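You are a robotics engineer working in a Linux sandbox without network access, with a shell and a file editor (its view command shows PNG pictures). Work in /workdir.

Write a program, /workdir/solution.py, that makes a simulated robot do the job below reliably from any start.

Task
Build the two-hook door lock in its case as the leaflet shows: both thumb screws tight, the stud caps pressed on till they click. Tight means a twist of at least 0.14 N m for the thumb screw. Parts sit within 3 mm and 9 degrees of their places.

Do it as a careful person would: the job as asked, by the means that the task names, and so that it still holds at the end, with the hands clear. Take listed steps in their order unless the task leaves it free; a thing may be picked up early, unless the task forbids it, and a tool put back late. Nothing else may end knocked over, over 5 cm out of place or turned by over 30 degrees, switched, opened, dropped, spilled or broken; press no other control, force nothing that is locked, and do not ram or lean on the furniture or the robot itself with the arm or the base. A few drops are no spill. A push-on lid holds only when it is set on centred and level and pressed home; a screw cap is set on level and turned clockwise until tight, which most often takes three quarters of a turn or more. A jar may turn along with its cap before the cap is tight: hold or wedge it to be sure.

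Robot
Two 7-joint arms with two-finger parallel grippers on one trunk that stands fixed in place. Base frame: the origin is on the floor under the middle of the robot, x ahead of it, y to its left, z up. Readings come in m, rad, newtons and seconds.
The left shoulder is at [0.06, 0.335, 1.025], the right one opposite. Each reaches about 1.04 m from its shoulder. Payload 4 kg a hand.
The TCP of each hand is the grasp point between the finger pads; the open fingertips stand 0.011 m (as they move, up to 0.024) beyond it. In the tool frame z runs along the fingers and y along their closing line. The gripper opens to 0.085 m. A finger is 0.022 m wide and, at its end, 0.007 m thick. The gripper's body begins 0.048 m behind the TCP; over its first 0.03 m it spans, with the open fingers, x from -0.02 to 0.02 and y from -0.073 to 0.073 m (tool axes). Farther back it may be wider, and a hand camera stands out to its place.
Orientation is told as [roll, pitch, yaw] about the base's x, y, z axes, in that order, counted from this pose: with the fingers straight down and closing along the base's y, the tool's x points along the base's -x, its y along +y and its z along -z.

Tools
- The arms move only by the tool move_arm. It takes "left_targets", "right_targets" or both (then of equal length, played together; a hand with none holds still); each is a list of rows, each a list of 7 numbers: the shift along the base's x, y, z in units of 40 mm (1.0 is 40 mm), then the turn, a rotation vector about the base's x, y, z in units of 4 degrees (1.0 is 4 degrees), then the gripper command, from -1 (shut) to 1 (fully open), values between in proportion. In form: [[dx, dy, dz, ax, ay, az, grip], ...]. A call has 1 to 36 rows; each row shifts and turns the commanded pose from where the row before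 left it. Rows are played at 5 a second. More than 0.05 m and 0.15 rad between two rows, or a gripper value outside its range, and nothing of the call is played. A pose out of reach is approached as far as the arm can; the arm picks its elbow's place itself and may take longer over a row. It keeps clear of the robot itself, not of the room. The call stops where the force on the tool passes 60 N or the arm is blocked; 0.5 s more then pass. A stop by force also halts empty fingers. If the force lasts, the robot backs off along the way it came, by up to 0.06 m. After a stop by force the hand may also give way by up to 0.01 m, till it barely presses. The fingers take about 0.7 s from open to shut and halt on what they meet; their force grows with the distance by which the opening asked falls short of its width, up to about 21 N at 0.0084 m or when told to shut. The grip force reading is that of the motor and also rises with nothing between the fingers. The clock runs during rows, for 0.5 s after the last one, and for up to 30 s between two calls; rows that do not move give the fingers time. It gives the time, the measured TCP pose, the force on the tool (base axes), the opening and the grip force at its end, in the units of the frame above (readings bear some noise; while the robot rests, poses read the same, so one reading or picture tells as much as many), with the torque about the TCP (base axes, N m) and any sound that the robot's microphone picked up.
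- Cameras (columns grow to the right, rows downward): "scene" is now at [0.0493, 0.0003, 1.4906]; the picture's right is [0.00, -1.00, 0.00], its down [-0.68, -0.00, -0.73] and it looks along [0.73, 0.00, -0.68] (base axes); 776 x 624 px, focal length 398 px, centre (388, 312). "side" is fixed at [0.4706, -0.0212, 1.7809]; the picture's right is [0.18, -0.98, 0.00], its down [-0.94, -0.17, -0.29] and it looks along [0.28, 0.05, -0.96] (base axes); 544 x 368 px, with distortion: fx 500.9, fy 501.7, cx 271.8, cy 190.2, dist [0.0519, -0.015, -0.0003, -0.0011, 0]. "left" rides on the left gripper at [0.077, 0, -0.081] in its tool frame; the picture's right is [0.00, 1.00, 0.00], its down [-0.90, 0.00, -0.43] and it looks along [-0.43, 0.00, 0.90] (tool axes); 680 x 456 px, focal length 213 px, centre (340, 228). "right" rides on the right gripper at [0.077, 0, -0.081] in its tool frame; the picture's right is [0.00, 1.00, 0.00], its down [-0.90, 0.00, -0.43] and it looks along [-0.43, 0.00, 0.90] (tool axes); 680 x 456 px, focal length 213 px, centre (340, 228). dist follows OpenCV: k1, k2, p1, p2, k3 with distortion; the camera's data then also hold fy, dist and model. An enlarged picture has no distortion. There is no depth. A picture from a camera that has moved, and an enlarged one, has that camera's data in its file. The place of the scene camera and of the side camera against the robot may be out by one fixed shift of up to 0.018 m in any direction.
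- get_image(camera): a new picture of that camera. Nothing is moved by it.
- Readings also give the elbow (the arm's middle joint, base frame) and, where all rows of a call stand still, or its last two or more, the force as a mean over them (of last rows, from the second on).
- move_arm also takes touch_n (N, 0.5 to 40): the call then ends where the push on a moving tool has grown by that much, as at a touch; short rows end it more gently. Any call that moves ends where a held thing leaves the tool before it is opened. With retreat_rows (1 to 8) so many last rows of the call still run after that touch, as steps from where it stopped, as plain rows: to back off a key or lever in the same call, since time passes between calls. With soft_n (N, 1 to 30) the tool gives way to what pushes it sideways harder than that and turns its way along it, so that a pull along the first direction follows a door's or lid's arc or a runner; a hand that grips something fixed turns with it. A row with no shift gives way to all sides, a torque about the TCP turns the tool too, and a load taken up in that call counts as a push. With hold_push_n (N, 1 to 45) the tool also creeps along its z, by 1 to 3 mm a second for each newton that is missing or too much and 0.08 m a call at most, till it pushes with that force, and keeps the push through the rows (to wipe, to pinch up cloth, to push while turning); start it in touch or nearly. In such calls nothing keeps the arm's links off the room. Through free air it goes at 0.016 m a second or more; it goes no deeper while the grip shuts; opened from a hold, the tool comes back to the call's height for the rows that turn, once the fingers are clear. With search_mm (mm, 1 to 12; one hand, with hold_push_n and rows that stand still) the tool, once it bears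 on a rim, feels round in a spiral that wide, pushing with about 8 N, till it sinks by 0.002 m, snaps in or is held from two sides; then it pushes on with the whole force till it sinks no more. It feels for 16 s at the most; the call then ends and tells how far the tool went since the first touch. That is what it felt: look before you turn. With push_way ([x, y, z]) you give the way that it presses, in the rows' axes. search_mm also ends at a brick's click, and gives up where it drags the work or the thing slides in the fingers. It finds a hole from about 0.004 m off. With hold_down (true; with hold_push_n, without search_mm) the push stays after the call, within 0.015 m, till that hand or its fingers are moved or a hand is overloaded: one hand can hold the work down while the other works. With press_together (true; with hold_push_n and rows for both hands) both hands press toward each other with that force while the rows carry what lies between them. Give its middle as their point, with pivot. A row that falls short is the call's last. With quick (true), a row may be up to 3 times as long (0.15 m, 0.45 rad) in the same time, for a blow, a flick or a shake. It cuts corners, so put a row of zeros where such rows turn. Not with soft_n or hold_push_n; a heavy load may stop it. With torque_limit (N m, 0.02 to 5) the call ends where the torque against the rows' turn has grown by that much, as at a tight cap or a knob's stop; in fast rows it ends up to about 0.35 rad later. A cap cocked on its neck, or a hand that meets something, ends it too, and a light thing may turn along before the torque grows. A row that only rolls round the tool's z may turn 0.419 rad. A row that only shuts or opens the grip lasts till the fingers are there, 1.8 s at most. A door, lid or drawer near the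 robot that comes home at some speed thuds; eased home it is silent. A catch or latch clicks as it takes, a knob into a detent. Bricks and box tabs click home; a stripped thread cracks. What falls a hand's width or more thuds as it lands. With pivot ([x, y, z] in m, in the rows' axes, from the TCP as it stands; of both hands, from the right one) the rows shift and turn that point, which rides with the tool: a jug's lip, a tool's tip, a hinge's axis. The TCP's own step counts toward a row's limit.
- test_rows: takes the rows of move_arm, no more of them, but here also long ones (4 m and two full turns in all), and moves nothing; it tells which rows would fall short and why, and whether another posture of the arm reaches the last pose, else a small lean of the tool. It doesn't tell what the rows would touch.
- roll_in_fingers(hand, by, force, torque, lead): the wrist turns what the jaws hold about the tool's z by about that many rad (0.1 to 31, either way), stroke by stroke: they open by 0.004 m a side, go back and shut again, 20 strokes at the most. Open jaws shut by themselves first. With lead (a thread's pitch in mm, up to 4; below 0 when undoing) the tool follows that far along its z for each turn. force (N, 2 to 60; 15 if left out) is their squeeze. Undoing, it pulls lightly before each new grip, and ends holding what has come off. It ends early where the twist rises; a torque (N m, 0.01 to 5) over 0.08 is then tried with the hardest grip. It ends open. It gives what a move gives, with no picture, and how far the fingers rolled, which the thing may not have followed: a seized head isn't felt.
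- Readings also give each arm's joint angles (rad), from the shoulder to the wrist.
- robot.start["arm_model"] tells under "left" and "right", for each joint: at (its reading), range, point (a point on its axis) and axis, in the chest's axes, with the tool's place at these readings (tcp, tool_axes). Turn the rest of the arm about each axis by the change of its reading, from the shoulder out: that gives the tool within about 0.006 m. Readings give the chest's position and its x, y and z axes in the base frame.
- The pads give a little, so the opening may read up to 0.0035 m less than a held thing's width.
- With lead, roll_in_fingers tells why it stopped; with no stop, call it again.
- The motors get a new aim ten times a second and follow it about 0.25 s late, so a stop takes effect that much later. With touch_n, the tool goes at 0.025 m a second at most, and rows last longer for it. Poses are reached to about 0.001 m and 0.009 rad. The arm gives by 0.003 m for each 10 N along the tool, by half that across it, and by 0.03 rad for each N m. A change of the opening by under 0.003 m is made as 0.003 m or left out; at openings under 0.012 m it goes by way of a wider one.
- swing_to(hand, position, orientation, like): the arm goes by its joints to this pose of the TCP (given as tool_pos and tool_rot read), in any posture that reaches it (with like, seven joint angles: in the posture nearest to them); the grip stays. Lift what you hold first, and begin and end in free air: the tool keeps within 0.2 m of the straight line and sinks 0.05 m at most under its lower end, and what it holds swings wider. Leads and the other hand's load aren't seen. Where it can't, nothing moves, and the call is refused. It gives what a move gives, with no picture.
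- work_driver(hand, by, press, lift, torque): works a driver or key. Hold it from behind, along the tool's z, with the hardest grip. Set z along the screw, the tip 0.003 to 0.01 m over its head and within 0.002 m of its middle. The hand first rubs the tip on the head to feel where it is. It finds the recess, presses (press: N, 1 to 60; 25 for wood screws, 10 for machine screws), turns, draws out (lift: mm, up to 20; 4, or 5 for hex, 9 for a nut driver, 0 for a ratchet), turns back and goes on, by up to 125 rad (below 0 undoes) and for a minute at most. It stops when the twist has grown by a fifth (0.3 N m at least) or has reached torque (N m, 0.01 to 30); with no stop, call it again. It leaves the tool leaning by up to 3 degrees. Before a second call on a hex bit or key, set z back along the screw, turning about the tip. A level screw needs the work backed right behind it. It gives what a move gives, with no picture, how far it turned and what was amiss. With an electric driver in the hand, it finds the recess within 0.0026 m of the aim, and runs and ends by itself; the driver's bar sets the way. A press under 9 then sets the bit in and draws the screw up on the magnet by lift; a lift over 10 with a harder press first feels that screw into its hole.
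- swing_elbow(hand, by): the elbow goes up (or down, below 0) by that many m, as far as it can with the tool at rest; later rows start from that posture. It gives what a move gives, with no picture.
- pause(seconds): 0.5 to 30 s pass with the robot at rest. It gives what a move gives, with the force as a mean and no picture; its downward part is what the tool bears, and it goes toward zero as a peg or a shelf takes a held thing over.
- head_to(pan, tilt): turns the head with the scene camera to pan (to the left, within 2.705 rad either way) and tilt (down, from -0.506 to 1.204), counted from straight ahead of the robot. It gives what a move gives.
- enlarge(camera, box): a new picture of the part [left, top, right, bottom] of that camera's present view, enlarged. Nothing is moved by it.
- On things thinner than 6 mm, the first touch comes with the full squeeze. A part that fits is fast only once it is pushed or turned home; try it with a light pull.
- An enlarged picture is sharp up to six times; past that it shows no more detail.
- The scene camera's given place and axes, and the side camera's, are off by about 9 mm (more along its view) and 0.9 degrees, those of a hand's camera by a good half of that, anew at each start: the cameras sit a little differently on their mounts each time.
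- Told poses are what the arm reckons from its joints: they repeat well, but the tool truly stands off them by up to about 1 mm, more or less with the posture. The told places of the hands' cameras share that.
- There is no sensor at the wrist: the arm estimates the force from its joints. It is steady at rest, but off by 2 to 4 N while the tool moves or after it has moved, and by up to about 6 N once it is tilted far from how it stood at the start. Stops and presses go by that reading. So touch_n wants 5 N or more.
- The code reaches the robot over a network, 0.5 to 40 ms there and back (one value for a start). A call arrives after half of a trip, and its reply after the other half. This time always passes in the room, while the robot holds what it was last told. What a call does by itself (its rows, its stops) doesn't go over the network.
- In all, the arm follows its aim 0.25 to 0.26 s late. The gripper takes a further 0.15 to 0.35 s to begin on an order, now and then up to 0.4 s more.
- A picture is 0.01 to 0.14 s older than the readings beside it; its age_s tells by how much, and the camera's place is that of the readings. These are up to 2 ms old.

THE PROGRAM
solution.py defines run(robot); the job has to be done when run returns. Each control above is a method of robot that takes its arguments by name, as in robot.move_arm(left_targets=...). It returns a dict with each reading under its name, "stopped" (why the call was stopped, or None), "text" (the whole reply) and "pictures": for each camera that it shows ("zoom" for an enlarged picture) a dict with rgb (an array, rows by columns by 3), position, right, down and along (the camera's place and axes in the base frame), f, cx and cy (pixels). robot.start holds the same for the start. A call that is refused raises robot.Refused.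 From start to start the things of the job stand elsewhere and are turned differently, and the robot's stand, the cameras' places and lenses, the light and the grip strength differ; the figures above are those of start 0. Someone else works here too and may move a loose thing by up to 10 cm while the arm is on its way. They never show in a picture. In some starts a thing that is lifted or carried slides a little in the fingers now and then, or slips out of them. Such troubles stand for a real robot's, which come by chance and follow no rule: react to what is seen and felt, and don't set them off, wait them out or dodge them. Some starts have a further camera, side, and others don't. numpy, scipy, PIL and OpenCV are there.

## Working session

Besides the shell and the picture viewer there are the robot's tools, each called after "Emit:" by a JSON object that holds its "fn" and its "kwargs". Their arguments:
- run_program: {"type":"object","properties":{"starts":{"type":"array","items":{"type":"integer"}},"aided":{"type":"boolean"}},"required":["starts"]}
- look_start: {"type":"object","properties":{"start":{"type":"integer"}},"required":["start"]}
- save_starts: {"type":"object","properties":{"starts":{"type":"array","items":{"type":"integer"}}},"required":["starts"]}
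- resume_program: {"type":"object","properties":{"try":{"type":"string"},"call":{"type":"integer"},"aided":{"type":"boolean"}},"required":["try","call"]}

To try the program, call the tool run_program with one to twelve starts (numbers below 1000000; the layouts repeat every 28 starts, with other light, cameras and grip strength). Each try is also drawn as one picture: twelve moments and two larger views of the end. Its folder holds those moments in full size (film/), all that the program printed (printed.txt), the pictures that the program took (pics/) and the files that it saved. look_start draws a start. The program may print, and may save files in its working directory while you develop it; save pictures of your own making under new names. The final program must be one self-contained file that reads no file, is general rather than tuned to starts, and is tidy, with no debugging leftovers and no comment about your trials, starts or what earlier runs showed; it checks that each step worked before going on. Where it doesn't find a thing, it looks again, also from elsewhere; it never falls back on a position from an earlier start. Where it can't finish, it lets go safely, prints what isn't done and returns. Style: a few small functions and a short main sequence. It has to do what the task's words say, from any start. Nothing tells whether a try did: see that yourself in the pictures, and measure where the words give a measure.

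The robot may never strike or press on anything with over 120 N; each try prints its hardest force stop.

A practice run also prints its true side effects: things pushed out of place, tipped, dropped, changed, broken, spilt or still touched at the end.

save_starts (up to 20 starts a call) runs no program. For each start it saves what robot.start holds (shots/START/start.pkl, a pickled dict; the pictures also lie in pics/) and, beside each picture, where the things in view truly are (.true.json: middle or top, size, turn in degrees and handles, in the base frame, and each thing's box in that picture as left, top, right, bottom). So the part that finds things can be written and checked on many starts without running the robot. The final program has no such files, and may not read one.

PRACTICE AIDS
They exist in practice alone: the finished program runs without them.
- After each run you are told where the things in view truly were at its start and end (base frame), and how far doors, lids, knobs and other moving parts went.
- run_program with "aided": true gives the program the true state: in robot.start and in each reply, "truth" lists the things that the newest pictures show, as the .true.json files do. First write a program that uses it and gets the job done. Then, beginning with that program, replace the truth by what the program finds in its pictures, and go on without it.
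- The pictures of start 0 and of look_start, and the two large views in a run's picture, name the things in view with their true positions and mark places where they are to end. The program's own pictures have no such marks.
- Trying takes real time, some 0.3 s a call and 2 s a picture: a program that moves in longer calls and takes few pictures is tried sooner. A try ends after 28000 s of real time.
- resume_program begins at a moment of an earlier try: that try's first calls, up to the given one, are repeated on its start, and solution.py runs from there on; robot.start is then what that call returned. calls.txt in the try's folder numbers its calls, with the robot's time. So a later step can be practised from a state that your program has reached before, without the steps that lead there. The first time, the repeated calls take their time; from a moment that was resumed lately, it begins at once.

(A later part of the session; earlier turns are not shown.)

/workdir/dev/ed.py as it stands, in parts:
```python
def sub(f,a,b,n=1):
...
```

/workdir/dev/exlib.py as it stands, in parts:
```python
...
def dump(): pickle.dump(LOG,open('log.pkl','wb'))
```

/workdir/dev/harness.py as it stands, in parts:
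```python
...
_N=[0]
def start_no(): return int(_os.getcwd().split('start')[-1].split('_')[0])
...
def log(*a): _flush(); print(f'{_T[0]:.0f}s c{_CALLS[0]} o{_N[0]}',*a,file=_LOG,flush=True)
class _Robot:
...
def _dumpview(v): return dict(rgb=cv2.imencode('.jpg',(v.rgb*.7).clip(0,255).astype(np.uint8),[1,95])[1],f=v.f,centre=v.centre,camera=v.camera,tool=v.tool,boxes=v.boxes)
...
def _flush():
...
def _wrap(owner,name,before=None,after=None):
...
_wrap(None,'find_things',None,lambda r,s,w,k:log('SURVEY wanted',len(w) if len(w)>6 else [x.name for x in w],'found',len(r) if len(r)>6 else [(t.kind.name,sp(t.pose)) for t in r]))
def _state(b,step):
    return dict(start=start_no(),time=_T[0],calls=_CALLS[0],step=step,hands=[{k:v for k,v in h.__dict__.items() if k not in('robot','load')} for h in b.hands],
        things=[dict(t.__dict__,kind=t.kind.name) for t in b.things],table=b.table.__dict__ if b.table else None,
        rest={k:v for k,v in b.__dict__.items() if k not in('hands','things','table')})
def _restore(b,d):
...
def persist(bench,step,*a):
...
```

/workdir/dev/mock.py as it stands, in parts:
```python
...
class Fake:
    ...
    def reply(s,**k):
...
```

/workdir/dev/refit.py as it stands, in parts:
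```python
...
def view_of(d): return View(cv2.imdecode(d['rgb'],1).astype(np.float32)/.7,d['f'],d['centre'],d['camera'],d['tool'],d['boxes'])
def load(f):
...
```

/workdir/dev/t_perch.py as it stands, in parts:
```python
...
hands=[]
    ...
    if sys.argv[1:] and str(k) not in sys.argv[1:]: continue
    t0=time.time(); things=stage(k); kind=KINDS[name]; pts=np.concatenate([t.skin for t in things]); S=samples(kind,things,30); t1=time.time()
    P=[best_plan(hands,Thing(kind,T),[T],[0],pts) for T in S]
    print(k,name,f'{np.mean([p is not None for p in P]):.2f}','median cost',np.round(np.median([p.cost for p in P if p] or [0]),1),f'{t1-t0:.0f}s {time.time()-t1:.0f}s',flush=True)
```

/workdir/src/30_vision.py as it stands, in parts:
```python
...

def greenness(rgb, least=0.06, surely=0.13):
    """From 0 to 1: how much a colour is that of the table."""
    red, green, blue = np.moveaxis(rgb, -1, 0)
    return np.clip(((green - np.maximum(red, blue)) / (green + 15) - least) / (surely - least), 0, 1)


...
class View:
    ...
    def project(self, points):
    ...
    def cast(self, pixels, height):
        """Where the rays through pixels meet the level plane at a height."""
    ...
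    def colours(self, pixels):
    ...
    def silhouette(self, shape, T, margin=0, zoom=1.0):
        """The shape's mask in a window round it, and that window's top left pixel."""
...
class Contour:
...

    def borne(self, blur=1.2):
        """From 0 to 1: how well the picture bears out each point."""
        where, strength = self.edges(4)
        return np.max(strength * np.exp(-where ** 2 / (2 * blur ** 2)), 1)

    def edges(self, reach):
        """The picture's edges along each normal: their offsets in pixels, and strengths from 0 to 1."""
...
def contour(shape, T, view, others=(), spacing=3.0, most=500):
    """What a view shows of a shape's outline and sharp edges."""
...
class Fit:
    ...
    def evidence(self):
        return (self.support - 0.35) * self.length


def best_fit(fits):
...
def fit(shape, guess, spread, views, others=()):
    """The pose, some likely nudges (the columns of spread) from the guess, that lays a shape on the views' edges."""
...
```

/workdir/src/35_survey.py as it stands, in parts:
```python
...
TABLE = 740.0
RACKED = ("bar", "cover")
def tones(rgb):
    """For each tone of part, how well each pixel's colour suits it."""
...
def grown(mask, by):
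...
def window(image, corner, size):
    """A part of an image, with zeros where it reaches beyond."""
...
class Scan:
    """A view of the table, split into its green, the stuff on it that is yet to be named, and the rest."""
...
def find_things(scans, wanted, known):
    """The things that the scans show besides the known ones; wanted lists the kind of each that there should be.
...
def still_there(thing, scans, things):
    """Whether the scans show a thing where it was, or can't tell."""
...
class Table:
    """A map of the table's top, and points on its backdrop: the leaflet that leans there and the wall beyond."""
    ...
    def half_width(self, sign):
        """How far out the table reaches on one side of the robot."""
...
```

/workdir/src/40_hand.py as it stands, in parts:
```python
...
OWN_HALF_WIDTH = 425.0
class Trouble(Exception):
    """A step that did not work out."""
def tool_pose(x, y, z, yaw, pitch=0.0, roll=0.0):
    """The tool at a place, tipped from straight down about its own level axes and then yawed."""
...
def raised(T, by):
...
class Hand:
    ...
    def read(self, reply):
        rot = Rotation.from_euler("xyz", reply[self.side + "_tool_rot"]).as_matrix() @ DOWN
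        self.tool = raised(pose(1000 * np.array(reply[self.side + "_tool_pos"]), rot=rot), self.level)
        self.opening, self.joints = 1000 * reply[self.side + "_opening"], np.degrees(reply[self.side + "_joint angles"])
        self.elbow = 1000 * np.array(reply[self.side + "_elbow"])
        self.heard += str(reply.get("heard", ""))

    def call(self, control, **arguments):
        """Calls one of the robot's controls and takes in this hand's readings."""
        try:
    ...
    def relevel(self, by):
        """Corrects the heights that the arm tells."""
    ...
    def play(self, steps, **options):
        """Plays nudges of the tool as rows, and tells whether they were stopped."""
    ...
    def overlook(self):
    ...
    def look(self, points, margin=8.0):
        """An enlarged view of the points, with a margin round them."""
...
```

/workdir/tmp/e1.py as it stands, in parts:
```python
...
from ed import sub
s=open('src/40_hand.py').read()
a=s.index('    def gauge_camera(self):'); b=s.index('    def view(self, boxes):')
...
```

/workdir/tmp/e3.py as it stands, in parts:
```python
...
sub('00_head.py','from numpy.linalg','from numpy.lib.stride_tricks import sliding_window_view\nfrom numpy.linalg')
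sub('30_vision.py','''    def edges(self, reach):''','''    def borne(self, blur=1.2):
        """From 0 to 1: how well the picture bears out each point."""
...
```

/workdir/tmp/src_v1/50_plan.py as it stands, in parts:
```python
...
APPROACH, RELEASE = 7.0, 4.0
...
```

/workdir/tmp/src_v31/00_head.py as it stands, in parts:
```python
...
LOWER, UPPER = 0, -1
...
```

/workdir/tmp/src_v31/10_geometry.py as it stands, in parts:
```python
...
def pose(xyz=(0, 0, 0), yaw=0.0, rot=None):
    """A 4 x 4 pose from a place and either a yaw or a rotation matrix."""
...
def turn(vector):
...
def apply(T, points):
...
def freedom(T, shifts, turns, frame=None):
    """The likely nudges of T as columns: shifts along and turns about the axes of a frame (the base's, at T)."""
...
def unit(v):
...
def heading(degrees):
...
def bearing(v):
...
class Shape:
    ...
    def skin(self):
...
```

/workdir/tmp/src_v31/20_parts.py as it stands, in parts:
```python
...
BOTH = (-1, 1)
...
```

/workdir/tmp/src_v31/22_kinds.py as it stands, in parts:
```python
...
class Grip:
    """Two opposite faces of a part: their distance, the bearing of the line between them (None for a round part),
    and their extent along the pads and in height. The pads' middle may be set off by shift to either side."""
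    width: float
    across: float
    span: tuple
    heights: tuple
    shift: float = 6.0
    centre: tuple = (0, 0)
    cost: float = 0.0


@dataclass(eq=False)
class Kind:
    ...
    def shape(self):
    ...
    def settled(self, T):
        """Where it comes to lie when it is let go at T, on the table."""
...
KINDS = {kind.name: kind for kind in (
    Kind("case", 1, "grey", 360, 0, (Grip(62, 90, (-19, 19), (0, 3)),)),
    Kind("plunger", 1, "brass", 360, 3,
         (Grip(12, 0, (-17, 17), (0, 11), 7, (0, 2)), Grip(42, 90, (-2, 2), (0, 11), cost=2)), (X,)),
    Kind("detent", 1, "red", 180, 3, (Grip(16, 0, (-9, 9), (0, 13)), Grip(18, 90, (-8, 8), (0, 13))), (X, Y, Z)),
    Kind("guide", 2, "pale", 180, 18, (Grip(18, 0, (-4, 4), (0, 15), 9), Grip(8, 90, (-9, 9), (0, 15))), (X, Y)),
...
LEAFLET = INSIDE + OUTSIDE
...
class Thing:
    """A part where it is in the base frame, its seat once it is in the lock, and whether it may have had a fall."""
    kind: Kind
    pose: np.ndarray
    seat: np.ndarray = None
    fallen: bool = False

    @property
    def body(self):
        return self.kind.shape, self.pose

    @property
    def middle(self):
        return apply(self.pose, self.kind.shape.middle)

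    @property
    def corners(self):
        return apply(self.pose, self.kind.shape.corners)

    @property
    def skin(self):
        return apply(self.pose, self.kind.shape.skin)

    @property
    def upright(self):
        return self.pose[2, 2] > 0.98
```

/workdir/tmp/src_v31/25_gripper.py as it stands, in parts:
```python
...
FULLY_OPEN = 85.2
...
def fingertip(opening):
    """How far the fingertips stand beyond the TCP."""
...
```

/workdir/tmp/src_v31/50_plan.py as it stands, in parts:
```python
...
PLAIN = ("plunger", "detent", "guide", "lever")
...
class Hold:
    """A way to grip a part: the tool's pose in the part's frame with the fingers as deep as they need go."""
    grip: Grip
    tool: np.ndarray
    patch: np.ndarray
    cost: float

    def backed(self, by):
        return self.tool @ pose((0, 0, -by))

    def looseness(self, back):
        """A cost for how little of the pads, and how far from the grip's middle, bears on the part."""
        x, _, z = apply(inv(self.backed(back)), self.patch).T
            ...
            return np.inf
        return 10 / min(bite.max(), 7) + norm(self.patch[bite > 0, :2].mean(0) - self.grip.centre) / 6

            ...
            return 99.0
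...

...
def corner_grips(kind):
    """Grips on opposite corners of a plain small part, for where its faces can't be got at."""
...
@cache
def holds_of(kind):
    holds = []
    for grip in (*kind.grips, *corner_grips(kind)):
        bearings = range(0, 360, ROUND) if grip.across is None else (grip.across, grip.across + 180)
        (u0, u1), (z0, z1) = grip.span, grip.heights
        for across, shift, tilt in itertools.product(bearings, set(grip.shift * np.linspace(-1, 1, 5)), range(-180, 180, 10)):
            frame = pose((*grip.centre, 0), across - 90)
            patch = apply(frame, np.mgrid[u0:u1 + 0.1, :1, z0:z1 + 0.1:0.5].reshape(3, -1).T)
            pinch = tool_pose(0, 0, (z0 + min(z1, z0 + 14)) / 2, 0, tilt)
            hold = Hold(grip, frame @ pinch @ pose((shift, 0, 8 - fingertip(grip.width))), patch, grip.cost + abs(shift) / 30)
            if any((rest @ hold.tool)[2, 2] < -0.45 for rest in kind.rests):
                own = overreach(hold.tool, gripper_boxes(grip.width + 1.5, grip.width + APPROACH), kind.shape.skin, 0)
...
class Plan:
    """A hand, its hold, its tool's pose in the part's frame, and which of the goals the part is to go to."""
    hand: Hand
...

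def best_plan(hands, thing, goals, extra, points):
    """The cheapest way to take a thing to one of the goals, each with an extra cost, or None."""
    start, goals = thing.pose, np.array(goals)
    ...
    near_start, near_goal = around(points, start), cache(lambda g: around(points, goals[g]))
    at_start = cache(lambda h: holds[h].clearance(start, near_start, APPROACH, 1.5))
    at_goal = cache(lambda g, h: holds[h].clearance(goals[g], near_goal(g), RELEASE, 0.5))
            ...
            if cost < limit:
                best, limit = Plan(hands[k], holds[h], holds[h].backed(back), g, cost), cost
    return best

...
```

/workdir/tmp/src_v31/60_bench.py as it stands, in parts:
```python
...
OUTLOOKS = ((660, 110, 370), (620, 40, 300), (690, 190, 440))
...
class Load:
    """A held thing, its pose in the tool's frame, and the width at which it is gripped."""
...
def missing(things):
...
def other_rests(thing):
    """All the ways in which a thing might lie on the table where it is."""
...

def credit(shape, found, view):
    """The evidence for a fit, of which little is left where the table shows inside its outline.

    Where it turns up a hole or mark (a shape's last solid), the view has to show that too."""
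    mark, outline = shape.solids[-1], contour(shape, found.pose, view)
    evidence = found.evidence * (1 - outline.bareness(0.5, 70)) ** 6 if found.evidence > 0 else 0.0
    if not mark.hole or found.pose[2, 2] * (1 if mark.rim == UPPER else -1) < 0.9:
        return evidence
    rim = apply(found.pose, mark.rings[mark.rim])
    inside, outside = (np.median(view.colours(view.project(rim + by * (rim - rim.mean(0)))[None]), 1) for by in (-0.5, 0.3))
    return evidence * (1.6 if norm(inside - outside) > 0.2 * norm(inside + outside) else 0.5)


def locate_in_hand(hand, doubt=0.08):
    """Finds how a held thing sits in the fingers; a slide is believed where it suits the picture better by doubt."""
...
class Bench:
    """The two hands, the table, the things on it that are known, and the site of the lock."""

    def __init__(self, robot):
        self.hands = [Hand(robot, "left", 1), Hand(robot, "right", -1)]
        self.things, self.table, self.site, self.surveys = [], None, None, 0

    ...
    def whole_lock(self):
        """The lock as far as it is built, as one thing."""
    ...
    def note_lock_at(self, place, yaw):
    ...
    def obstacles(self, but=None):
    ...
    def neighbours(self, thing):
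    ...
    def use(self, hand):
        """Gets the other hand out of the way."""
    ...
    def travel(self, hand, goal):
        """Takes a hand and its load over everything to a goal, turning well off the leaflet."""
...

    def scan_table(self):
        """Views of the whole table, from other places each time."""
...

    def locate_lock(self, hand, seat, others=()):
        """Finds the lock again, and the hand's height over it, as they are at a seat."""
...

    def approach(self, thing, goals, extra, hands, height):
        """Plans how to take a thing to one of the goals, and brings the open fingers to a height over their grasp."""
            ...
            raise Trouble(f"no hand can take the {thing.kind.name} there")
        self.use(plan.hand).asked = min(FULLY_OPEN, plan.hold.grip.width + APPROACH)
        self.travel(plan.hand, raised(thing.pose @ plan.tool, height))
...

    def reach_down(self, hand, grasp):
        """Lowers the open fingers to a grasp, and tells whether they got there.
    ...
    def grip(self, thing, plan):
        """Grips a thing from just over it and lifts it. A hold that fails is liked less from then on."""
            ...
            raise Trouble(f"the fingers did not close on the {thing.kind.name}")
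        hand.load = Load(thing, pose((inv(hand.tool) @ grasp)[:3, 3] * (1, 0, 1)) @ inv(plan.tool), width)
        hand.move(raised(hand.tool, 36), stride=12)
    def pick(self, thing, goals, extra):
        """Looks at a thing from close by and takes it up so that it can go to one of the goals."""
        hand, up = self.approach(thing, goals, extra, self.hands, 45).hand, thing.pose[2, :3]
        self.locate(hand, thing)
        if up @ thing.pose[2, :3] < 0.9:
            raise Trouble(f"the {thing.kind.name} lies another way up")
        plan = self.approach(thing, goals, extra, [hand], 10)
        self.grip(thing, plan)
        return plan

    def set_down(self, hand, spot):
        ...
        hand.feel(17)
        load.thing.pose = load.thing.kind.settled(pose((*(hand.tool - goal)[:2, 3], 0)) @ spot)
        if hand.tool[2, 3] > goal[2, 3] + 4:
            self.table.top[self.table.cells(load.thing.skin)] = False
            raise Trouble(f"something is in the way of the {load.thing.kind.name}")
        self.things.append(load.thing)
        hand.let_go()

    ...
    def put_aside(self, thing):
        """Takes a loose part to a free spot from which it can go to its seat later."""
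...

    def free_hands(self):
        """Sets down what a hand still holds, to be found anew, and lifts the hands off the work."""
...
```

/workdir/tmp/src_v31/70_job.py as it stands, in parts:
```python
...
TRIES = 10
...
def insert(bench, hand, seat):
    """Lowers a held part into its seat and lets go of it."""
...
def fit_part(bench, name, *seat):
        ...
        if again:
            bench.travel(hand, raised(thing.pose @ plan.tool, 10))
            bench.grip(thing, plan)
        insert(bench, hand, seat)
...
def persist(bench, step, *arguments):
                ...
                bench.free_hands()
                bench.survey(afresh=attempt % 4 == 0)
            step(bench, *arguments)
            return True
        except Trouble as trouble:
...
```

```bash
cd /workdir && cat > tmp/e4.py <<'E'
import sys; sys.path.insert(0,'dev')
from ed import sub
sub('22_kinds.py','''The pads' middle may be set off by shift to either side."""''','''The pads' middle may be set off by shift to either side.
    All of that is told for the part as it stands, but for a roll about its y."""''')
sub('22_kinds.py','''    cost: float = 0.0

''','''    cost: float = 0.0
    roll: float = 0.0

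''')
sub('22_kinds.py','''    """A part where it is in the base frame, its seat once it is in the lock, and whether it may have had a fall."""''',
'''    """A part where it is in the base frame, its seat once it is in the lock, whether it may have had a fall,
    and whether that has left it on top of others."""''')
sub('22_kinds.py','''    fallen: bool = False
''','''    fallen: bool = False
    perched: bool = False
''')
sub('50_plan.py','''    patch: np.ndarray
    cost: float
''','''    patch: np.ndarray
    along: np.ndarray
    cost: float
''')
sub('50_plan.py','''"""A way to grip a part: the tool's pose in the part's frame with the fingers as deep as they need go."""''',
'''"""A way to grip a part: the tool's pose in the part's frame with the fingers as deep as they need go,
    and points between the gripped faces with their places along the grip's span."""''')
sub('50_plan.py','norm(self.patch[bite > 0, :2].mean(0) - self.grip.centre) / 6','abs(self.along[bite > 0].mean()) / 6')
sub('50_plan.py','''@cache
def holds_of(kind):''','''def end_grips(kind):
    """The grip on the top and the foot of a small part, for when it lies on its side."""
    (x0, y0, _), (x1, y1, height) = 0.8 * kind.shape.low, kind.shape.high * (0.8, 0.8, 1)
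    return [Grip(height, 0, (y0, y1), (x0, x1), 6, (-height / 2, 0), 3, 90)] * (kind.name in PLAIN + ("cylinder", "cap"))


@cache
def holds_of(kind):''')
sub('50_plan.py','(*kind.grips, *corner_grips(kind))','(*kind.grips, *corner_grips(kind), *end_grips(kind))')
sub('50_plan.py','''        (u0, u1), (z0, z1) = grip.span, grip.heights
''','''        (u0, u1), (z0, z1) = grip.span, grip.heights
        patch = np.mgrid[u0:u1 + 0.1, :1, z0:z1 + 0.1:0.5].reshape(3, -1).T
''')
sub('50_plan.py','''            frame = pose((*grip.centre, 0), across - 90)
            patch = apply(frame, np.mgrid[u0:u1 + 0.1, :1, z0:z1 + 0.1:0.5].reshape(3, -1).T)
            pinch = tool_pose(0, 0, (z0 + min(z1, z0 + 14)) / 2, 0, tilt)
            hold = Hold(grip, frame @ pinch @ pose((shift, 0, 8 - fingertip(grip.width))), patch, grip.cost + abs(shift) / 30)
''','''            frame = pose(rot=turn(grip.roll * Y)) @ pose((*grip.centre, 0), across - 90)
            pinch = tool_pose(0, 0, (z0 + min(z1, z0 + 14)) / 2, 0, tilt) @ pose((shift, 0, 8 - fingertip(grip.width)))
            hold = Hold(grip, frame @ pinch, apply(frame, patch), patch[:, 0], grip.cost + abs(shift) / 30)
''')
sub('50_plan.py','''    """A hand, its hold, its tool's pose in the part's frame, and which of the goals the part is to go to."""''',
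'''    """A hand, its hold, its tool's pose in the part's frame, its opening, and which of the goals the part is to go to."""''')
sub('50_plan.py','''    tool: np.ndarray
    goal: int''','''    tool: np.ndarray
    opening: float
    goal: int''')
sub('50_plan.py','''def best_plan(hands, thing, goals, extra, points):
    """The cheapest way to take a thing to one of the goals, each with an extra cost, or None."""''','''def best_plan(hands, thing, goals, extra, points, spare=APPROACH):
    """The cheapest way to take a thing to one of the goals, each with an extra cost, or None.

    The fingers come with some opening to spare, and with less where a thing has fallen in between others."""''')
sub('50_plan.py','near_start, APPROACH, 1.5))','near_start, spare, (spare - 2.5) / 3))')
sub('50_plan.py','''Plan(hands[k], holds[h], holds[h].backed(back), g, cost), cost
    return best''','''Plan(hands[k], holds[h], holds[h].backed(back), holds[h].grip.width + spare, g, cost), cost
    if best is None and thing.perched and spare == APPROACH:
        return best_plan(hands, thing, goals, extra, points, 3.0)
    return best''')
sub('60_bench.py','min(FULLY_OPEN, plan.hold.grip.width + APPROACH)','min(FULLY_OPEN, plan.opening)')
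E
python tmp/e4.py; sed -i 's/Thing(kind,T),\[T\]/Thing(kind,T,perched=True),[T]/; s/samples(kind,things,30)/samples(kind,things,100)/' dev/t_perch.py; (python dev/t_perch.py 0 2 4 6 8 10 12 14 16 > tmp/a.txt & python dev/t_perch.py 1 3 5 7 9 13 15 17 > tmp/b.txt; wait; sort -n tmp/a.txt tmp/b.txt)
```

```text
0 plunger 0.93 median cost 5.1 0s 4s
1 detent 1.00 median cost 3.4 0s 3s
2 guide 0.89 median cost 6.1 0s 8s
3 guide 0.90 median cost 5.0 0s 8s
4 hub 0.87 median cost 3.8 0s 3s
5 hook 0.95 median cost 5.0 0s 2s
6 hook 0.97 median cost 5.1 0s 3s
7 bar 0.95 median cost 3.7 0s 2s
8 faceplate 1.00 median cost 8.5 0s 1s
9 cover 1.00 median cost 2.7 0s 1s
10 screw 0.96 median cost 2.4 0s 3s
12 backplate 0.95 median cost 3.8 0s 1s
13 spindle 0.85 median cost 3.2 0s 3s
14 lever 1.00 median cost 4.5 0s 2s
15 cylinder 1.00 median cost 2.6 0s 2s
16 handle 1.00 median cost 13.8 0s 2s
17 cap 0.98 median cost 3.3 0s 6s
```

```bash
cd /workdir && cat > src/37_search.py <<'E'
# ---------------------------------------------------------------- finding a part that has fallen onto others

SEARCH_RADIUS = 90.0
NORMALS = heading(np.arange(16) * 22.5).T


def relief(points, cell, half, floor):
    """The height of the topmost point in each cell of a square grid round the origin."""
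    grid = np.full((2 * half + 3,) * 2, floor, np.float32)
    cells = np.clip(np.round(points[:, :2] / cell).astype(int) + half + 1, 0, 2 * half + 2)
    np.maximum.at(grid, tuple(cells.T), points[:, 2].astype(np.float32))
    return grid[1:-1, 1:-1]


def perches(kind, spot, points, cell):
    """Yields turns of a kind, each with the places near a spot where it could lie so on the table or on the points.

    At a place it lies at the tilt that lets its centroid sink lowest."""
    def heights(rot):
        depths = relief(body @ rot.T * (1, 1, -1), cell, span, -np.inf)
        under = np.isfinite(depths)
        return (grounds[under] + depths[under][:, None, None]).max(0) + 1

    body = kind.shape.skin - kind.shape.centroid
    near, span = int(SEARCH_RADIUS / cell), int(norm(body, axis=1).max() / cell) + 1
    body -= 1.2 * unit(body)
    grounds = sliding_window_view(relief(points - (*spot, 0), cell, near + span, TABLE), (2 * near + 1,) * 2)
    places = (np.stack(np.indices(grounds.shape[2:]), -1) - near) * cell + spot
    for rest in kind.rests:
        pitch, roll, _ = np.minimum(15, np.degrees(18 / np.ptp(body @ rest[:3, :3].T, axis=0)))
        tilts = [turn((a * roll, b * pitch, 0)) @ rest[:3, :3] for a in range(-3, 4) for b in range(-3, 4)]
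        for yaw in kind.yaws(rest, 6 if kind.shape.radius > 60 else 15):
            rots = turn((0, 0, yaw)) @ tilts
            levels = np.array([heights(rot) for rot in rots])
            for rot, level, stable in zip(rots, levels, levels < levels.min(0) + 0.7):
                if stable.any():
                    yield rot, np.c_[places[stable], level[stable]] - rot @ kind.shape.centroid


class Clues:
    """The edges in a view that could be a kind's, by their colour and since the known bodies don't account for them."""

    def __init__(self, view, kind, known, slack):
        self.view, self.shape, self.known = view, kind.shape, known
        self.suits = tones(view.smooth)[kind.tone] * (1 - greenness(view.smooth))
        contours = [contour(*body, view, [other for other in known if other is not body], 2.0, 6000) for body in known]
        self.marks = np.concatenate([view.project(c.points) for c in contours]).round().astype(int).T[::-1]
        self.claims = np.concatenate([c.evidence() for c in contours])
        normals, scale = np.concatenate([c.normals for c in contours]), view.scale(view.cast(view.centre, TABLE))
        slopes = np.stack([cv2.Sobel(view.smooth, cv2.CV_32F, *way, scale=1 / 8) for way in ((1, 0), (0, 1))], -1)
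        whole, maps = np.sum(slopes ** 2, (2, 3)), []
        for normal in NORMALS.astype(np.float32):
            slope = np.sum((slopes @ normal) ** 2, 2)
            crest = slope >= np.max([0.92 * whole] + [window(slope, 1.3 * s * normal, view.size) for s in BOTH], 0)
            taken = np.zeros(slope.shape, bool)
            taken[tuple(self.marks[:, np.abs(normals @ normal) > 0.85])] = True
            strength = slope / (slope + 16) * window(self.suits, -scale * normal, view.size) * crest
            strength[grown(taken, 3)] *= 0.2
            nearby = cv2.dilate(strength, np.ones((2 * int(slack * scale) + 1,) * 2, np.uint8))
            maps.append(cv2.GaussianBlur(nearby, (0, 0), 0.7 * slack * scale))
        self.maps = np.array(maps)

    def rough(self, rot, places):
        """The evidence for the kind, so turned, at each of many places."""
        middle = places.mean(0)
        c = contour(self.shape, pose(middle, rot=rot), self.view, most=60)
        pixels = self.view.project(c.points + (places - middle)[:, None])
        u, v = np.clip(pixels, 0, self.view.size - 1).astype(int).T
        return c.spacing * c.weights @ (self.maps[np.argmax(c.normals @ NORMALS.T, 1)[:, None], v, u] - 0.25)

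    def gain(self, T):
        """How much better the view is explained with the kind at T, where it hides some of the known edges."""
        mask, corner = self.view.silhouette(self.shape, T, margin=4)
        mask = window(grown(mask, 2).astype(np.uint8), -corner, self.view.size) > 0
        c = contour(self.shape, T, self.view, self.known)
        suited = np.sqrt(np.sum(self.suits[mask]) / max(1, mask.sum()))
        return c.evidence(suited).sum() - self.claims[mask[tuple(self.marks)]].sum()


def search(kind, spot, views, things, guesses):
    """The pose of a kind that lies in any way among the known things near a spot, or near one of the guesses; or None."""
    def refined(T):
        turns = np.minimum(8, np.degrees(3 * cell / norm((shape.high - shape.low) * (1 - np.eye(3)), axis=1)))
        for wide in (1.0, 0.4):
            T = fit(shape, T, wide * freedom(T, [0.8 * cell] * 3, turns, T @ pose(shape.middle)), views, known).pose
        return T

    shape, cell, guesses, leads = kind.shape, 2 + kind.shape.radius / 40, list(guesses), []
    known = [thing.body for thing in things]
    clues = [Clues(view, kind, known, cell / 2) for view in views]
    for rot, places in perches(kind, spot, np.concatenate([thing.skin for thing in things]), cell):
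        scores = sum(clue.rough(rot, places) for clue in clues)
        leads += [(scores[k], pose(places[k], rot=rot)) for k in np.argsort(scores)[-3:]]
    for _, T in sorted(leads, key=lambda lead: -lead[0]):
        if all(norm(apply(T - other, shape.corners), axis=1).max() > 3 * cell for other in guesses):
            guesses.append(T)
        if len(guesses) > 24:
            break
    poses = [refined(T) for T in guesses]
    gains = [sum(clue.gain(T) * marking(shape, T, clue.view) ** 0.3 for clue in clues) for T in poses]
    return poses[np.argmax(gains)] if max(gains) > 6 * shape.radius else None
E
cat > tmp/e5.py <<'E'
import sys; sys.path.insert(0,'dev')
from ed import sub
sub('30_vision.py','''    def borne(self, blur=1.2):
        """From 0 to 1: how well the picture bears out each point."""
        where, strength = self.edges(4)
        return np.max(strength * np.exp(-where ** 2 / (2 * blur ** 2)), 1)
''','''    def evidence(self, trust=1.0):
        """For each point, how much the picture speaks for it or against it."""
        if not len(self.points):
            return np.zeros(0)
        where, strength = self.edges(4)
        return self.spacing * self.weights * (trust * np.max(strength * np.exp(-where ** 2 / 3), 1) - CHANCE_SUPPORT)
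''')
sub('30_vision.py','(self.support - 0.35)','(self.support - CHANCE_SUPPORT)')
sub('30_vision.py','''def greenness(''','''CHANCE_SUPPORT = 0.35


def greenness(''')
s=open('src/60_bench.py').read()
a=s.index('def credit('); b=s.index('def locate_in_hand')
open('src/60_bench.py','w').write(s[:a]+'''def credit(shape, found, view):
    """The evidence for a fit, of which little is left where the table shows inside its outline."""
    bareness = contour(shape, found.pose, view).bareness(0.5, 70) if found.evidence > 0 else 1.0
    return found.evidence * (1 - bareness) ** 6 * marking(shape, found.pose, view)


def footprints_meet(thing, other):
    return cdist(thing.skin[::3, :2], other.skin[::3, :2]).min() < 2


'''+s[b:])
sub('30_vision.py','''DRAWS = ''','''def marking(shape, T, view):
    """A factor for or against a pose that turns up a hole or mark (a shape's last solid): the view has to show it."""
    mark = shape.solids[-1]
    if not mark.hole or T[2, 2] * (1 if mark.rim == UPPER else -1) < 0.9:
        return 1.0
    rim = apply(T, mark.rings[mark.rim])
    inside, outside = (np.median(view.colours(view.project(rim + by * (rim - rim.mean(0)))[None]), 1) for by in (-0.5, 0.3))
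    return 1.6 if norm(inside - outside) > 0.2 * norm(inside + outside) else 0.5


DRAWS = ''')
sub('40_hand.py','''        self.heard += str(reply.get("heard", ""))
''','''        self.heard += str(reply.get("heard", ""))
        if self.load:
            self.load.thing.pose = self.tool @ self.load.held
''')
s=open('src/60_bench.py').read()
a=s.index('    def scan_table(self):'); b=s.index('    def locate_lock(')
open('src/60_bench.py','w').write(s[:a]+'''    def view_from(self, hand, x, y, height):
        """A wide view down from a place over the table."""
        self.use(hand).asked = FULLY_OPEN
        hand.relevel(-hand.level)
        tool = tool_pose(0, 0, 0, 180, 15)
        self.travel(hand, pose((x, y, TABLE + height) - apply(tool, hand.mount[:3, 3])) @ tool)
        return hand.overlook()

    def scan_table(self):
        """Views of the whole table, from other places each time."""
        x, *sides = OUTLOOKS[self.surveys % len(OUTLOOKS)]
        self.surveys += 1
        return [Scan(self.view_from(hand, x, y * hand.sign, 360)) for hand in self.hands for y in sides]

    def take_stock(self, scans):
        """Brings the list of things up to date from the scans, and gives those that are new in it."""
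        lock = self.lock
        whole = [self.whole_lock()] if lock else []
        known = [thing for thing in whole + self.loose if still_there(thing, scans, self.things)]
        wanted = [thing.kind for thing in whole if thing not in known] + missing(lock + known)
        found = find_things(scans, wanted, known) if wanted else []
        self.things = lock + [thing for thing in known + found if thing.kind.name in KINDS]
        for thing in found:
            if thing.kind.name == "lock":
                self.note_lock_at(thing.pose[:, 3], bearing(thing.pose[:, 0]))
        self.table = Table(scans, self.things)
        for hand in self.hands:
            hand.bound = max(OWN_HALF_WIDTH, self.table.half_width(hand.sign) - 60)
        return found

    def survey(self, afresh=False):
        """Looks over the table till every thing is found, and takes a close look at those that have moved."""
        if afresh:
            self.things = self.lock
        for k in range(len(OUTLOOKS)):
            for thing in self.take_stock(self.scan_table()):
                if thing.fallen and thing.kind.grips:
                    self.examine(thing)
            if self.handled and self.handled.kind in missing(self.things):
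                self.search_near(self.handled.kind, apply(self.site, (70 * (-1) ** k, 0, 0)) if k else self.handled.middle)
            if not missing(self.things):
                return

    def examine(self, thing):
        """Sees from close by how a thing lies that may have fallen. If it is not there it is forgotten."""
        plan = None
        if not any(footprints_meet(thing, other) for other in self.things if other is not thing):
            plan = best_plan(self.hands, thing, [thing.pose], [0], self.obstacles(thing))
        if plan:
            self.locate(self.approach(thing, plan, 45), thing)
        else:
            self.things.remove(thing)
            self.search_near(thing.kind, thing.middle, [thing.pose])

    def search_near(self, kind, spot, guesses=()):
        """Looks from three sides for a part that may have fallen onto or between other things near a spot."""
        hand, (x, y) = self.hands[int(spot[1] < 0)], np.clip(spot[:2], (575, -420), (720, 420))
        views = [self.view_from(hand, x + ahead, y + aside, 230) for ahead, aside in ((-35, -55), (-35, 55), (45, 0))]
        if self.lock:
            lock = self.whole_lock()
            found = fit(*lock.body, freedom(lock.pose, (2, 2, 0), (0, 0, 1.5)), views)
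            if found.support > 0.42:
                self.note_lock_at(found.pose[:, 3], bearing(found.pose[:, 0]))
        seats = [self.site @ pose(seat) for name, *seat in LEAFLET if name == kind.name]
        found = search(kind, spot[:2], views, self.things, [*guesses, *seats])
        if found is not None:
            self.things.append(Thing(kind, found, fallen=True, perched=True))

    def locate(self, hand, thing):
        """Finds a thing again from close by, however it lies if it may have fallen. If it is not there it is forgotten."""
        def near(guess):
            turns = (2 * aloft, 2 * aloft, 1.5 if shape.radius > 60 and not doubtful else 5)
            sinking = 3 if racked else 0.3 + thing.perched
            return fit(shape, guess, freedom(guess, (2.5, 2.5, sinking), turns, pose(apply(guess, shape.middle))), [view], others)

        shape, others = thing.kind.shape, self.neighbours(thing)
        racked, doubtful = thing.kind.name in RACKED and not thing.perched, thing.fallen and not thing.perched
        aloft, view = racked or thing.perched, hand.look(thing.corners, 20 if doubtful else 12)
        yaws = range(0, 180, 15) if thing.kind.name == "cylinder" and thing.upright else (0,)
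        found = best_fit(near(thing.pose @ pose(yaw=yaw)) for yaw in yaws)
        if doubtful:
            rival = max(map(near, other_rests(thing)), key=lambda rival: credit(shape, rival, view))
            found = rival if credit(shape, rival, view) > 1.1 * credit(shape, found, view) else found
        if found.support < (0.4 if doubtful else 0.33):
            self.things.remove(thing)
        off_rack = racked and found.pose[2, 3] < TABLE + 3.5
        thing.pose = pose((*found.pose[:2, 3], TABLE), bearing(found.pose[:, 0])) if off_rack else found.pose

'''+s[b:])
s=open('src/60_bench.py').read()
a=s.index('    def approach(self'); b=s.index('    def reach_down(')
open('src/60_bench.py','w').write(s[:a]+'''    def plan(self, thing, goals, extra, hands):
        plan = best_plan(hands, thing, goals, extra, self.obstacles(thing))
        if plan is None:
            raise Trouble(f"no hand can take the {thing.kind.name} there")
        return plan

    def approach(self, thing, plan, height):
        """Brings a plan's hand, with open fingers, to a height over its grasp."""
        self.use(plan.hand).asked = min(FULLY_OPEN, plan.opening)
        self.travel(plan.hand, raised(thing.pose @ plan.tool, height))
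        return plan.hand

'''+s[b:])
sub('60_bench.py','''        hand, up = self.approach(thing, goals, extra, self.hands, 45).hand, thing.pose[2, :3]
        self.locate(hand, thing)
        if up @ thing.pose[2, :3] < 0.9:
            raise Trouble(f"the {thing.kind.name} lies another way up")
        plan = self.approach(thing, goals, extra, [hand], 10)
        self.grip(thing, plan)
''','''        self.handled, up = thing, thing.pose[2, :3]
        hand = self.approach(thing, self.plan(thing, goals, extra, self.hands), 45)
        self.locate(hand, thing)
        if thing not in self.things or up @ thing.pose[2, :3] < 0.9:
            raise Trouble(f"the {thing.kind.name} is not as it was")
        plan = self.plan(thing, goals, extra, [hand])
        self.approach(thing, plan, 10)
        self.grip(thing, plan)
''')
sub('60_bench.py','''        hand.load = Load(thing, pose(''','''        thing.perched = False
        hand.load = Load(thing, pose(''')
sub('60_bench.py','''        load.thing.pose = load.thing.kind.settled(pose((*(hand.tool - goal)[:2, 3], 0)) @ spot)
        if hand.tool[2, 3] > goal[2, 3] + 4:
            self.table.top[self.table.cells(load.thing.skin)] = False
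            raise Trouble(f"something is in the way of the {load.thing.kind.name}")
''','''        if hand.tool[2, 3] > goal[2, 3] + 4:
            self.table.top[self.table.cells(load.thing.skin)] = False
            raise Trouble(f"something is in the way of the {load.thing.kind.name}")
        load.thing.pose = load.thing.kind.settled(pose((*(hand.tool - goal)[:2, 3], 0)) @ spot)
''')
sub('60_bench.py','self.things, self.table, self.site, self.surveys = [], None, None, 0','self.things, self.table, self.site, self.handled, self.surveys = [], None, None, None, 0')
sub('60_bench.py','"""The two hands, the table, the things on it that are known, and the site of the lock."""','"""The two hands, the table, the things on it that are known, the site of the lock, and the thing handled last."""')
sub('60_bench.py','''    def free_hands(self):''','''    def unstack(self):
        """Puts aside what has fallen onto the lock or onto other parts."""
        for thing in self.loose:
            if thing.perched and any(footprints_meet(thing, other) for other in self.things
                                     if other is not thing and other.kind.grips):
                self.put_aside(thing)

    def free_hands(self):''')
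sub('70_job.py','''                bench.survey(afresh=attempt % 4 == 0)
''','''                bench.survey(afresh=attempt % 4 == 0)
                bench.unstack()
''')
sub('70_job.py','''            bench.travel(hand, raised(thing.pose @ plan.tool, 10))
''','''            bench.approach(thing, plan, 10)
''')
E
python tmp/e5.py; cat > dev/t_se0.py <<'E'
import sys; sys.path.insert(0,'/workdir/dev')
from refit import *
d=pickle.load(open('runs/023_start20/s0422.pkl','rb')); views=[view_of(v) for v in d['views']][:3]
things=[Thing(**dict(t,kind=KINDS[t['kind']])) for t in d['state']['things']]
import cProfile,pstats
p=cProfile.Profile(); r=p.runcall(search,KINDS['guide'],np.array([530,90.]),views,things,[]); pstats.Stats(p).sort_stats('cumtime').print_stats(14)
print(r)
E
python dev/t_se0.py | cut -c1-150 | tail -28
```

```text
         5761416 function calls (5759733 primitive calls) in 25.673 seconds

   Ordered by: cumulative time
   List reduced from 325 to 14 due to restriction <14>

   ncalls  tottime  percall  cumtime  percall filename:lineno(function)
        1    0.051    0.051   25.673   25.673 /workdir/src/37_search.py:80(search)
     3365    0.033    0.000   16.401    0.005 {built-in method builtins.sum}
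    11760    0.028    0.000   16.015    0.001 /workdir/src/37_search.py:92(<genexpr>)
     8820    5.044    0.001   15.987    0.002 /workdir/src/37_search.py:63(rough)
    10005    0.840    0.000    6.823    0.001 /workdir/src/30_vision.py:130(contour)
    40362    5.070    0.000    5.070    0.000 /workdir/src/30_vision.py:36(project)
        3    2.311    0.770    4.674    1.558 /workdir/src/37_search.py:43(__init__)
    10005    0.373    0.000    4.527    0.000 /workdir/src/30_vision.py:61(shows)
       25    0.001    0.000    3.040    0.122 /workdir/src/37_search.py:82(refined)
       50    0.007    0.000    3.031    0.061 /workdir/src/30_vision.py:213(fit)
   347532    2.587    0.000    2.587    0.000 {method 'reduce' of 'numpy.ufunc' objects}
    33645    0.490    0.000    2.348    0.000 /workdir/src/10_geometry.py:177(hides)
     1400    0.003    0.000    1.998    0.001 /workdir/src/30_vision.py:219(<genexpr>)


[[  0.93  -0.36  -0.04 539.33]
 [  0.03  -0.04   1.    55.29]
 [ -0.36  -0.93  -0.03 750.89]
 [  0.     0.     0.     1.  ]]
```

```bash
cd /workdir && cat > tmp/e6.py <<'E'
import sys; sys.path.insert(0,'dev')
from ed import sub
sub('60_bench.py','''        if self.lock:
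            lock = self.whole_lock()
            found = fit(*lock.body, freedom(lock.pose, (2, 2, 0), (0, 0, 1.5)), views)
            if found.support > 0.42:
                self.note_lock_at(found.pose[:, 3], bearing(found.pose[:, 0]))
        seats = [self.site @ pose(seat) for name, *seat in LEAFLET if name == kind.name]
        found = search(kind, spot[:2], views, self.things, [*guesses, *seats])
''','''        if self.lock:
            lock = self.whole_lock()
            found = fit(*lock.body, freedom(lock.pose, (2, 2, 0), (0, 0, 1.5)), views)
            if found.support > 0.42:
                self.note_lock_at(found.pose[:, 3], bearing(found.pose[:, 0]))
            guesses = [*guesses, *(self.site @ pose(seat) for name, *seat in LEAFLET if name == kind.name)]
        found = search(kind, spot[:2], views, self.things, guesses)
''')
E
python tmp/e6.py; python - <<'E'
s=open('/workdir/dev/harness.py').read()
s=s.replace('''def _state(b,step):''','''_search=search
def search(kind,spot,views,things,guesses):
    t=_tm.process_time(); T=_search(kind,spot,views,things,guesses); _flush(); _N[0]+=1
    _pk.dump(dict(kind=kind.name,spot=spot,views=[_dumpview(v) for v in views],state=_state(_B[0],0),guesses=list(guesses),found=T),open(f'q{_N[0]:03d}.pkl','wb'))
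    log('SEARCH',kind.name,spot.round(),'found',T is not None and (apply(T,kind.shape.middle).round(1),T[2,:3].round(2),round(bearing(T[:,0]))),f'{_tm.process_time()-t:.0f}s')
    return T
def _state(b,step):''')
s=s.replace("things=[dict(t.__dict__,kind=t.kind.name) for t in b.things],table","things=[dict(t.__dict__,kind=t.kind.name) for t in b.things],table").replace("if k not in('hands','things','table')","if k not in('hands','things','table','handled')")
open('/workdir/dev/harness.py','w').write(s)
E
cat > dev/exp5.py <<'E'
_L={n:[p for p in LEAFLET if p[0]==n] for n in KINDS}
def _p(s): return [(_L[w.strip('*2')][int('2' in w)],w.endswith('*')) for w in s.split()]
_PLANS={1:_p('plunger* detent* guide* guide2* hub* hook* bar*'),
        6:_p('plunger hub hook hook2* bar* faceplate* cover* screw*'),
        8:_p('cover* screw* screw2* backplate* cylinder* handle* cap* cap2*'),
        3:_p('hub* cover backplate spindle* lever* cylinder* handle cap*')}
_rng=np.random.default_rng(start_no()); _ARM=[False]
def _truth(h,name,tag):
    key={'handle':'pull handle','cap':'stud cap'}.get(name,name)
    T=h.robot.get_image(camera=h.side).get('truth') or []; T=T.get('things',T) if isinstance(T,dict) else T
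    log('TRUTH',tag,[(np.round(np.array(t['centre'])*1e3,1).tolist(),t['yaw'],t['tilt']) for t in T if key in t['name'] and 'centre' in t])
_insert=insert
def insert(b,hand,seat):
    if not _ARM[0]: return _insert(b,hand,seat)
    _ARM[0]=False; load=hand.load; kind=load.thing.kind
    to=b.site@pose((_rng.uniform(-60,60),_rng.uniform(-12,12),58)); T=pose(to[:3,3],rot=turn((0,0,_rng.uniform(-25,25)))@(b.site@seat)[:3,:3])
    T=pose((*(to[:2,3]-apply(T,kind.shape.centroid)[:2]),0))@T; way=-np.sign((to[:3,3]-b.site[:3,3])@b.site[:3,0])*b.site[:3,0]
    b.travel(hand,T@inv(load.held)); hand.load=None; hand.asked=min(85,hand.opening+22)
    hand.play([np.r_[way*10,0,0,0]]*4+[np.r_[0,0,20,0,0,0]]*2); load.thing.pose=hand.tool@load.held; _truth(hand,kind.name,'dropped')
    raise Trouble('staged drop')
_wrap(Bench,'search_near',None,lambda r,b,kind,spot,*a:_truth(b.hands[int(spot[1]<0)],kind.name,'searched'))
def run(robot):
    global TRIES; TRIES=4; t=_tm.time()
    r=_Robot(robot); b=Bench(r)
    try:
        persist(b,get_ready); persist(b,Bench.survey); persist(b,set_up_case)
        for part,drop in _PLANS[start_no()%28]:
            _ARM[0]=drop
            if _T[0]<1350:
                ok=persist(b,fit_part,*part); log('RESULT',part[0],ok)
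                if not ok: b.free_hands(); KINDS[part[0]].count=sum(t.kind.name==part[0] for t in b.things)
    except Exception: log(traceback.format_exc())
    log('END real',round(_tm.time()-t),'cpu',round(_tm.process_time()))
E
python dev/mock.py 0 3 | cut -c1-400; ./build.sh dev/harness.py dev/exp5.py
```

```text
The lock is built.
0 site [610.  40.] -90 guid:l18/0/4>TABLE face:r4/0/6>TABLE case:r62/-30/11>TABLE plun:l12/0/2 dete:l18/0/3 guid:l18/0/2 guid:l18/0/2 hub:l34.8/0/3 hook:l22/0/2 hook:l22/0/4 bar:l13/1/2 face:r4/0/1 cove:l6/-10/12 scre:l19.8/0/1 scre:r19.8/0/1 back:r48/10/3 spin:r8/20/4 leve:r19/0/1 cyli:r17/0/1 hand:r14/0/1 cap:l14/0/1 cap:r14/10/3 robot 844s cpu 25s {('case', 'screw'), ('case', 3), ('plunger', 1)
The lock is built.
3 site [600.   0.] 100 hook:l22/0/4>TABLE case:l62/0/4>TABLE plun:l12/0/2 dete:l16/0/1 guid:l18/0/2 guid:l18/0/3 hub:l34.8/-10/6 hook:l22/0/2 hook:l22/0/3 bar:l13/-0/2 face:l4/0/1 cove:l58/-17/7 scre:r19.8/0/1 scre:r19.8/0/2 back:r48/0/1 spin:r8/10/3 leve:r19/0/1 cyli:r17/0/1 hand:r14/0/2 cap:r14/0/1 cap:r14/-20/6 robot 752s cpu 19s {('case', 'screw'), ('plunger', 1), ('faceplate', 3), ('detent', 
```

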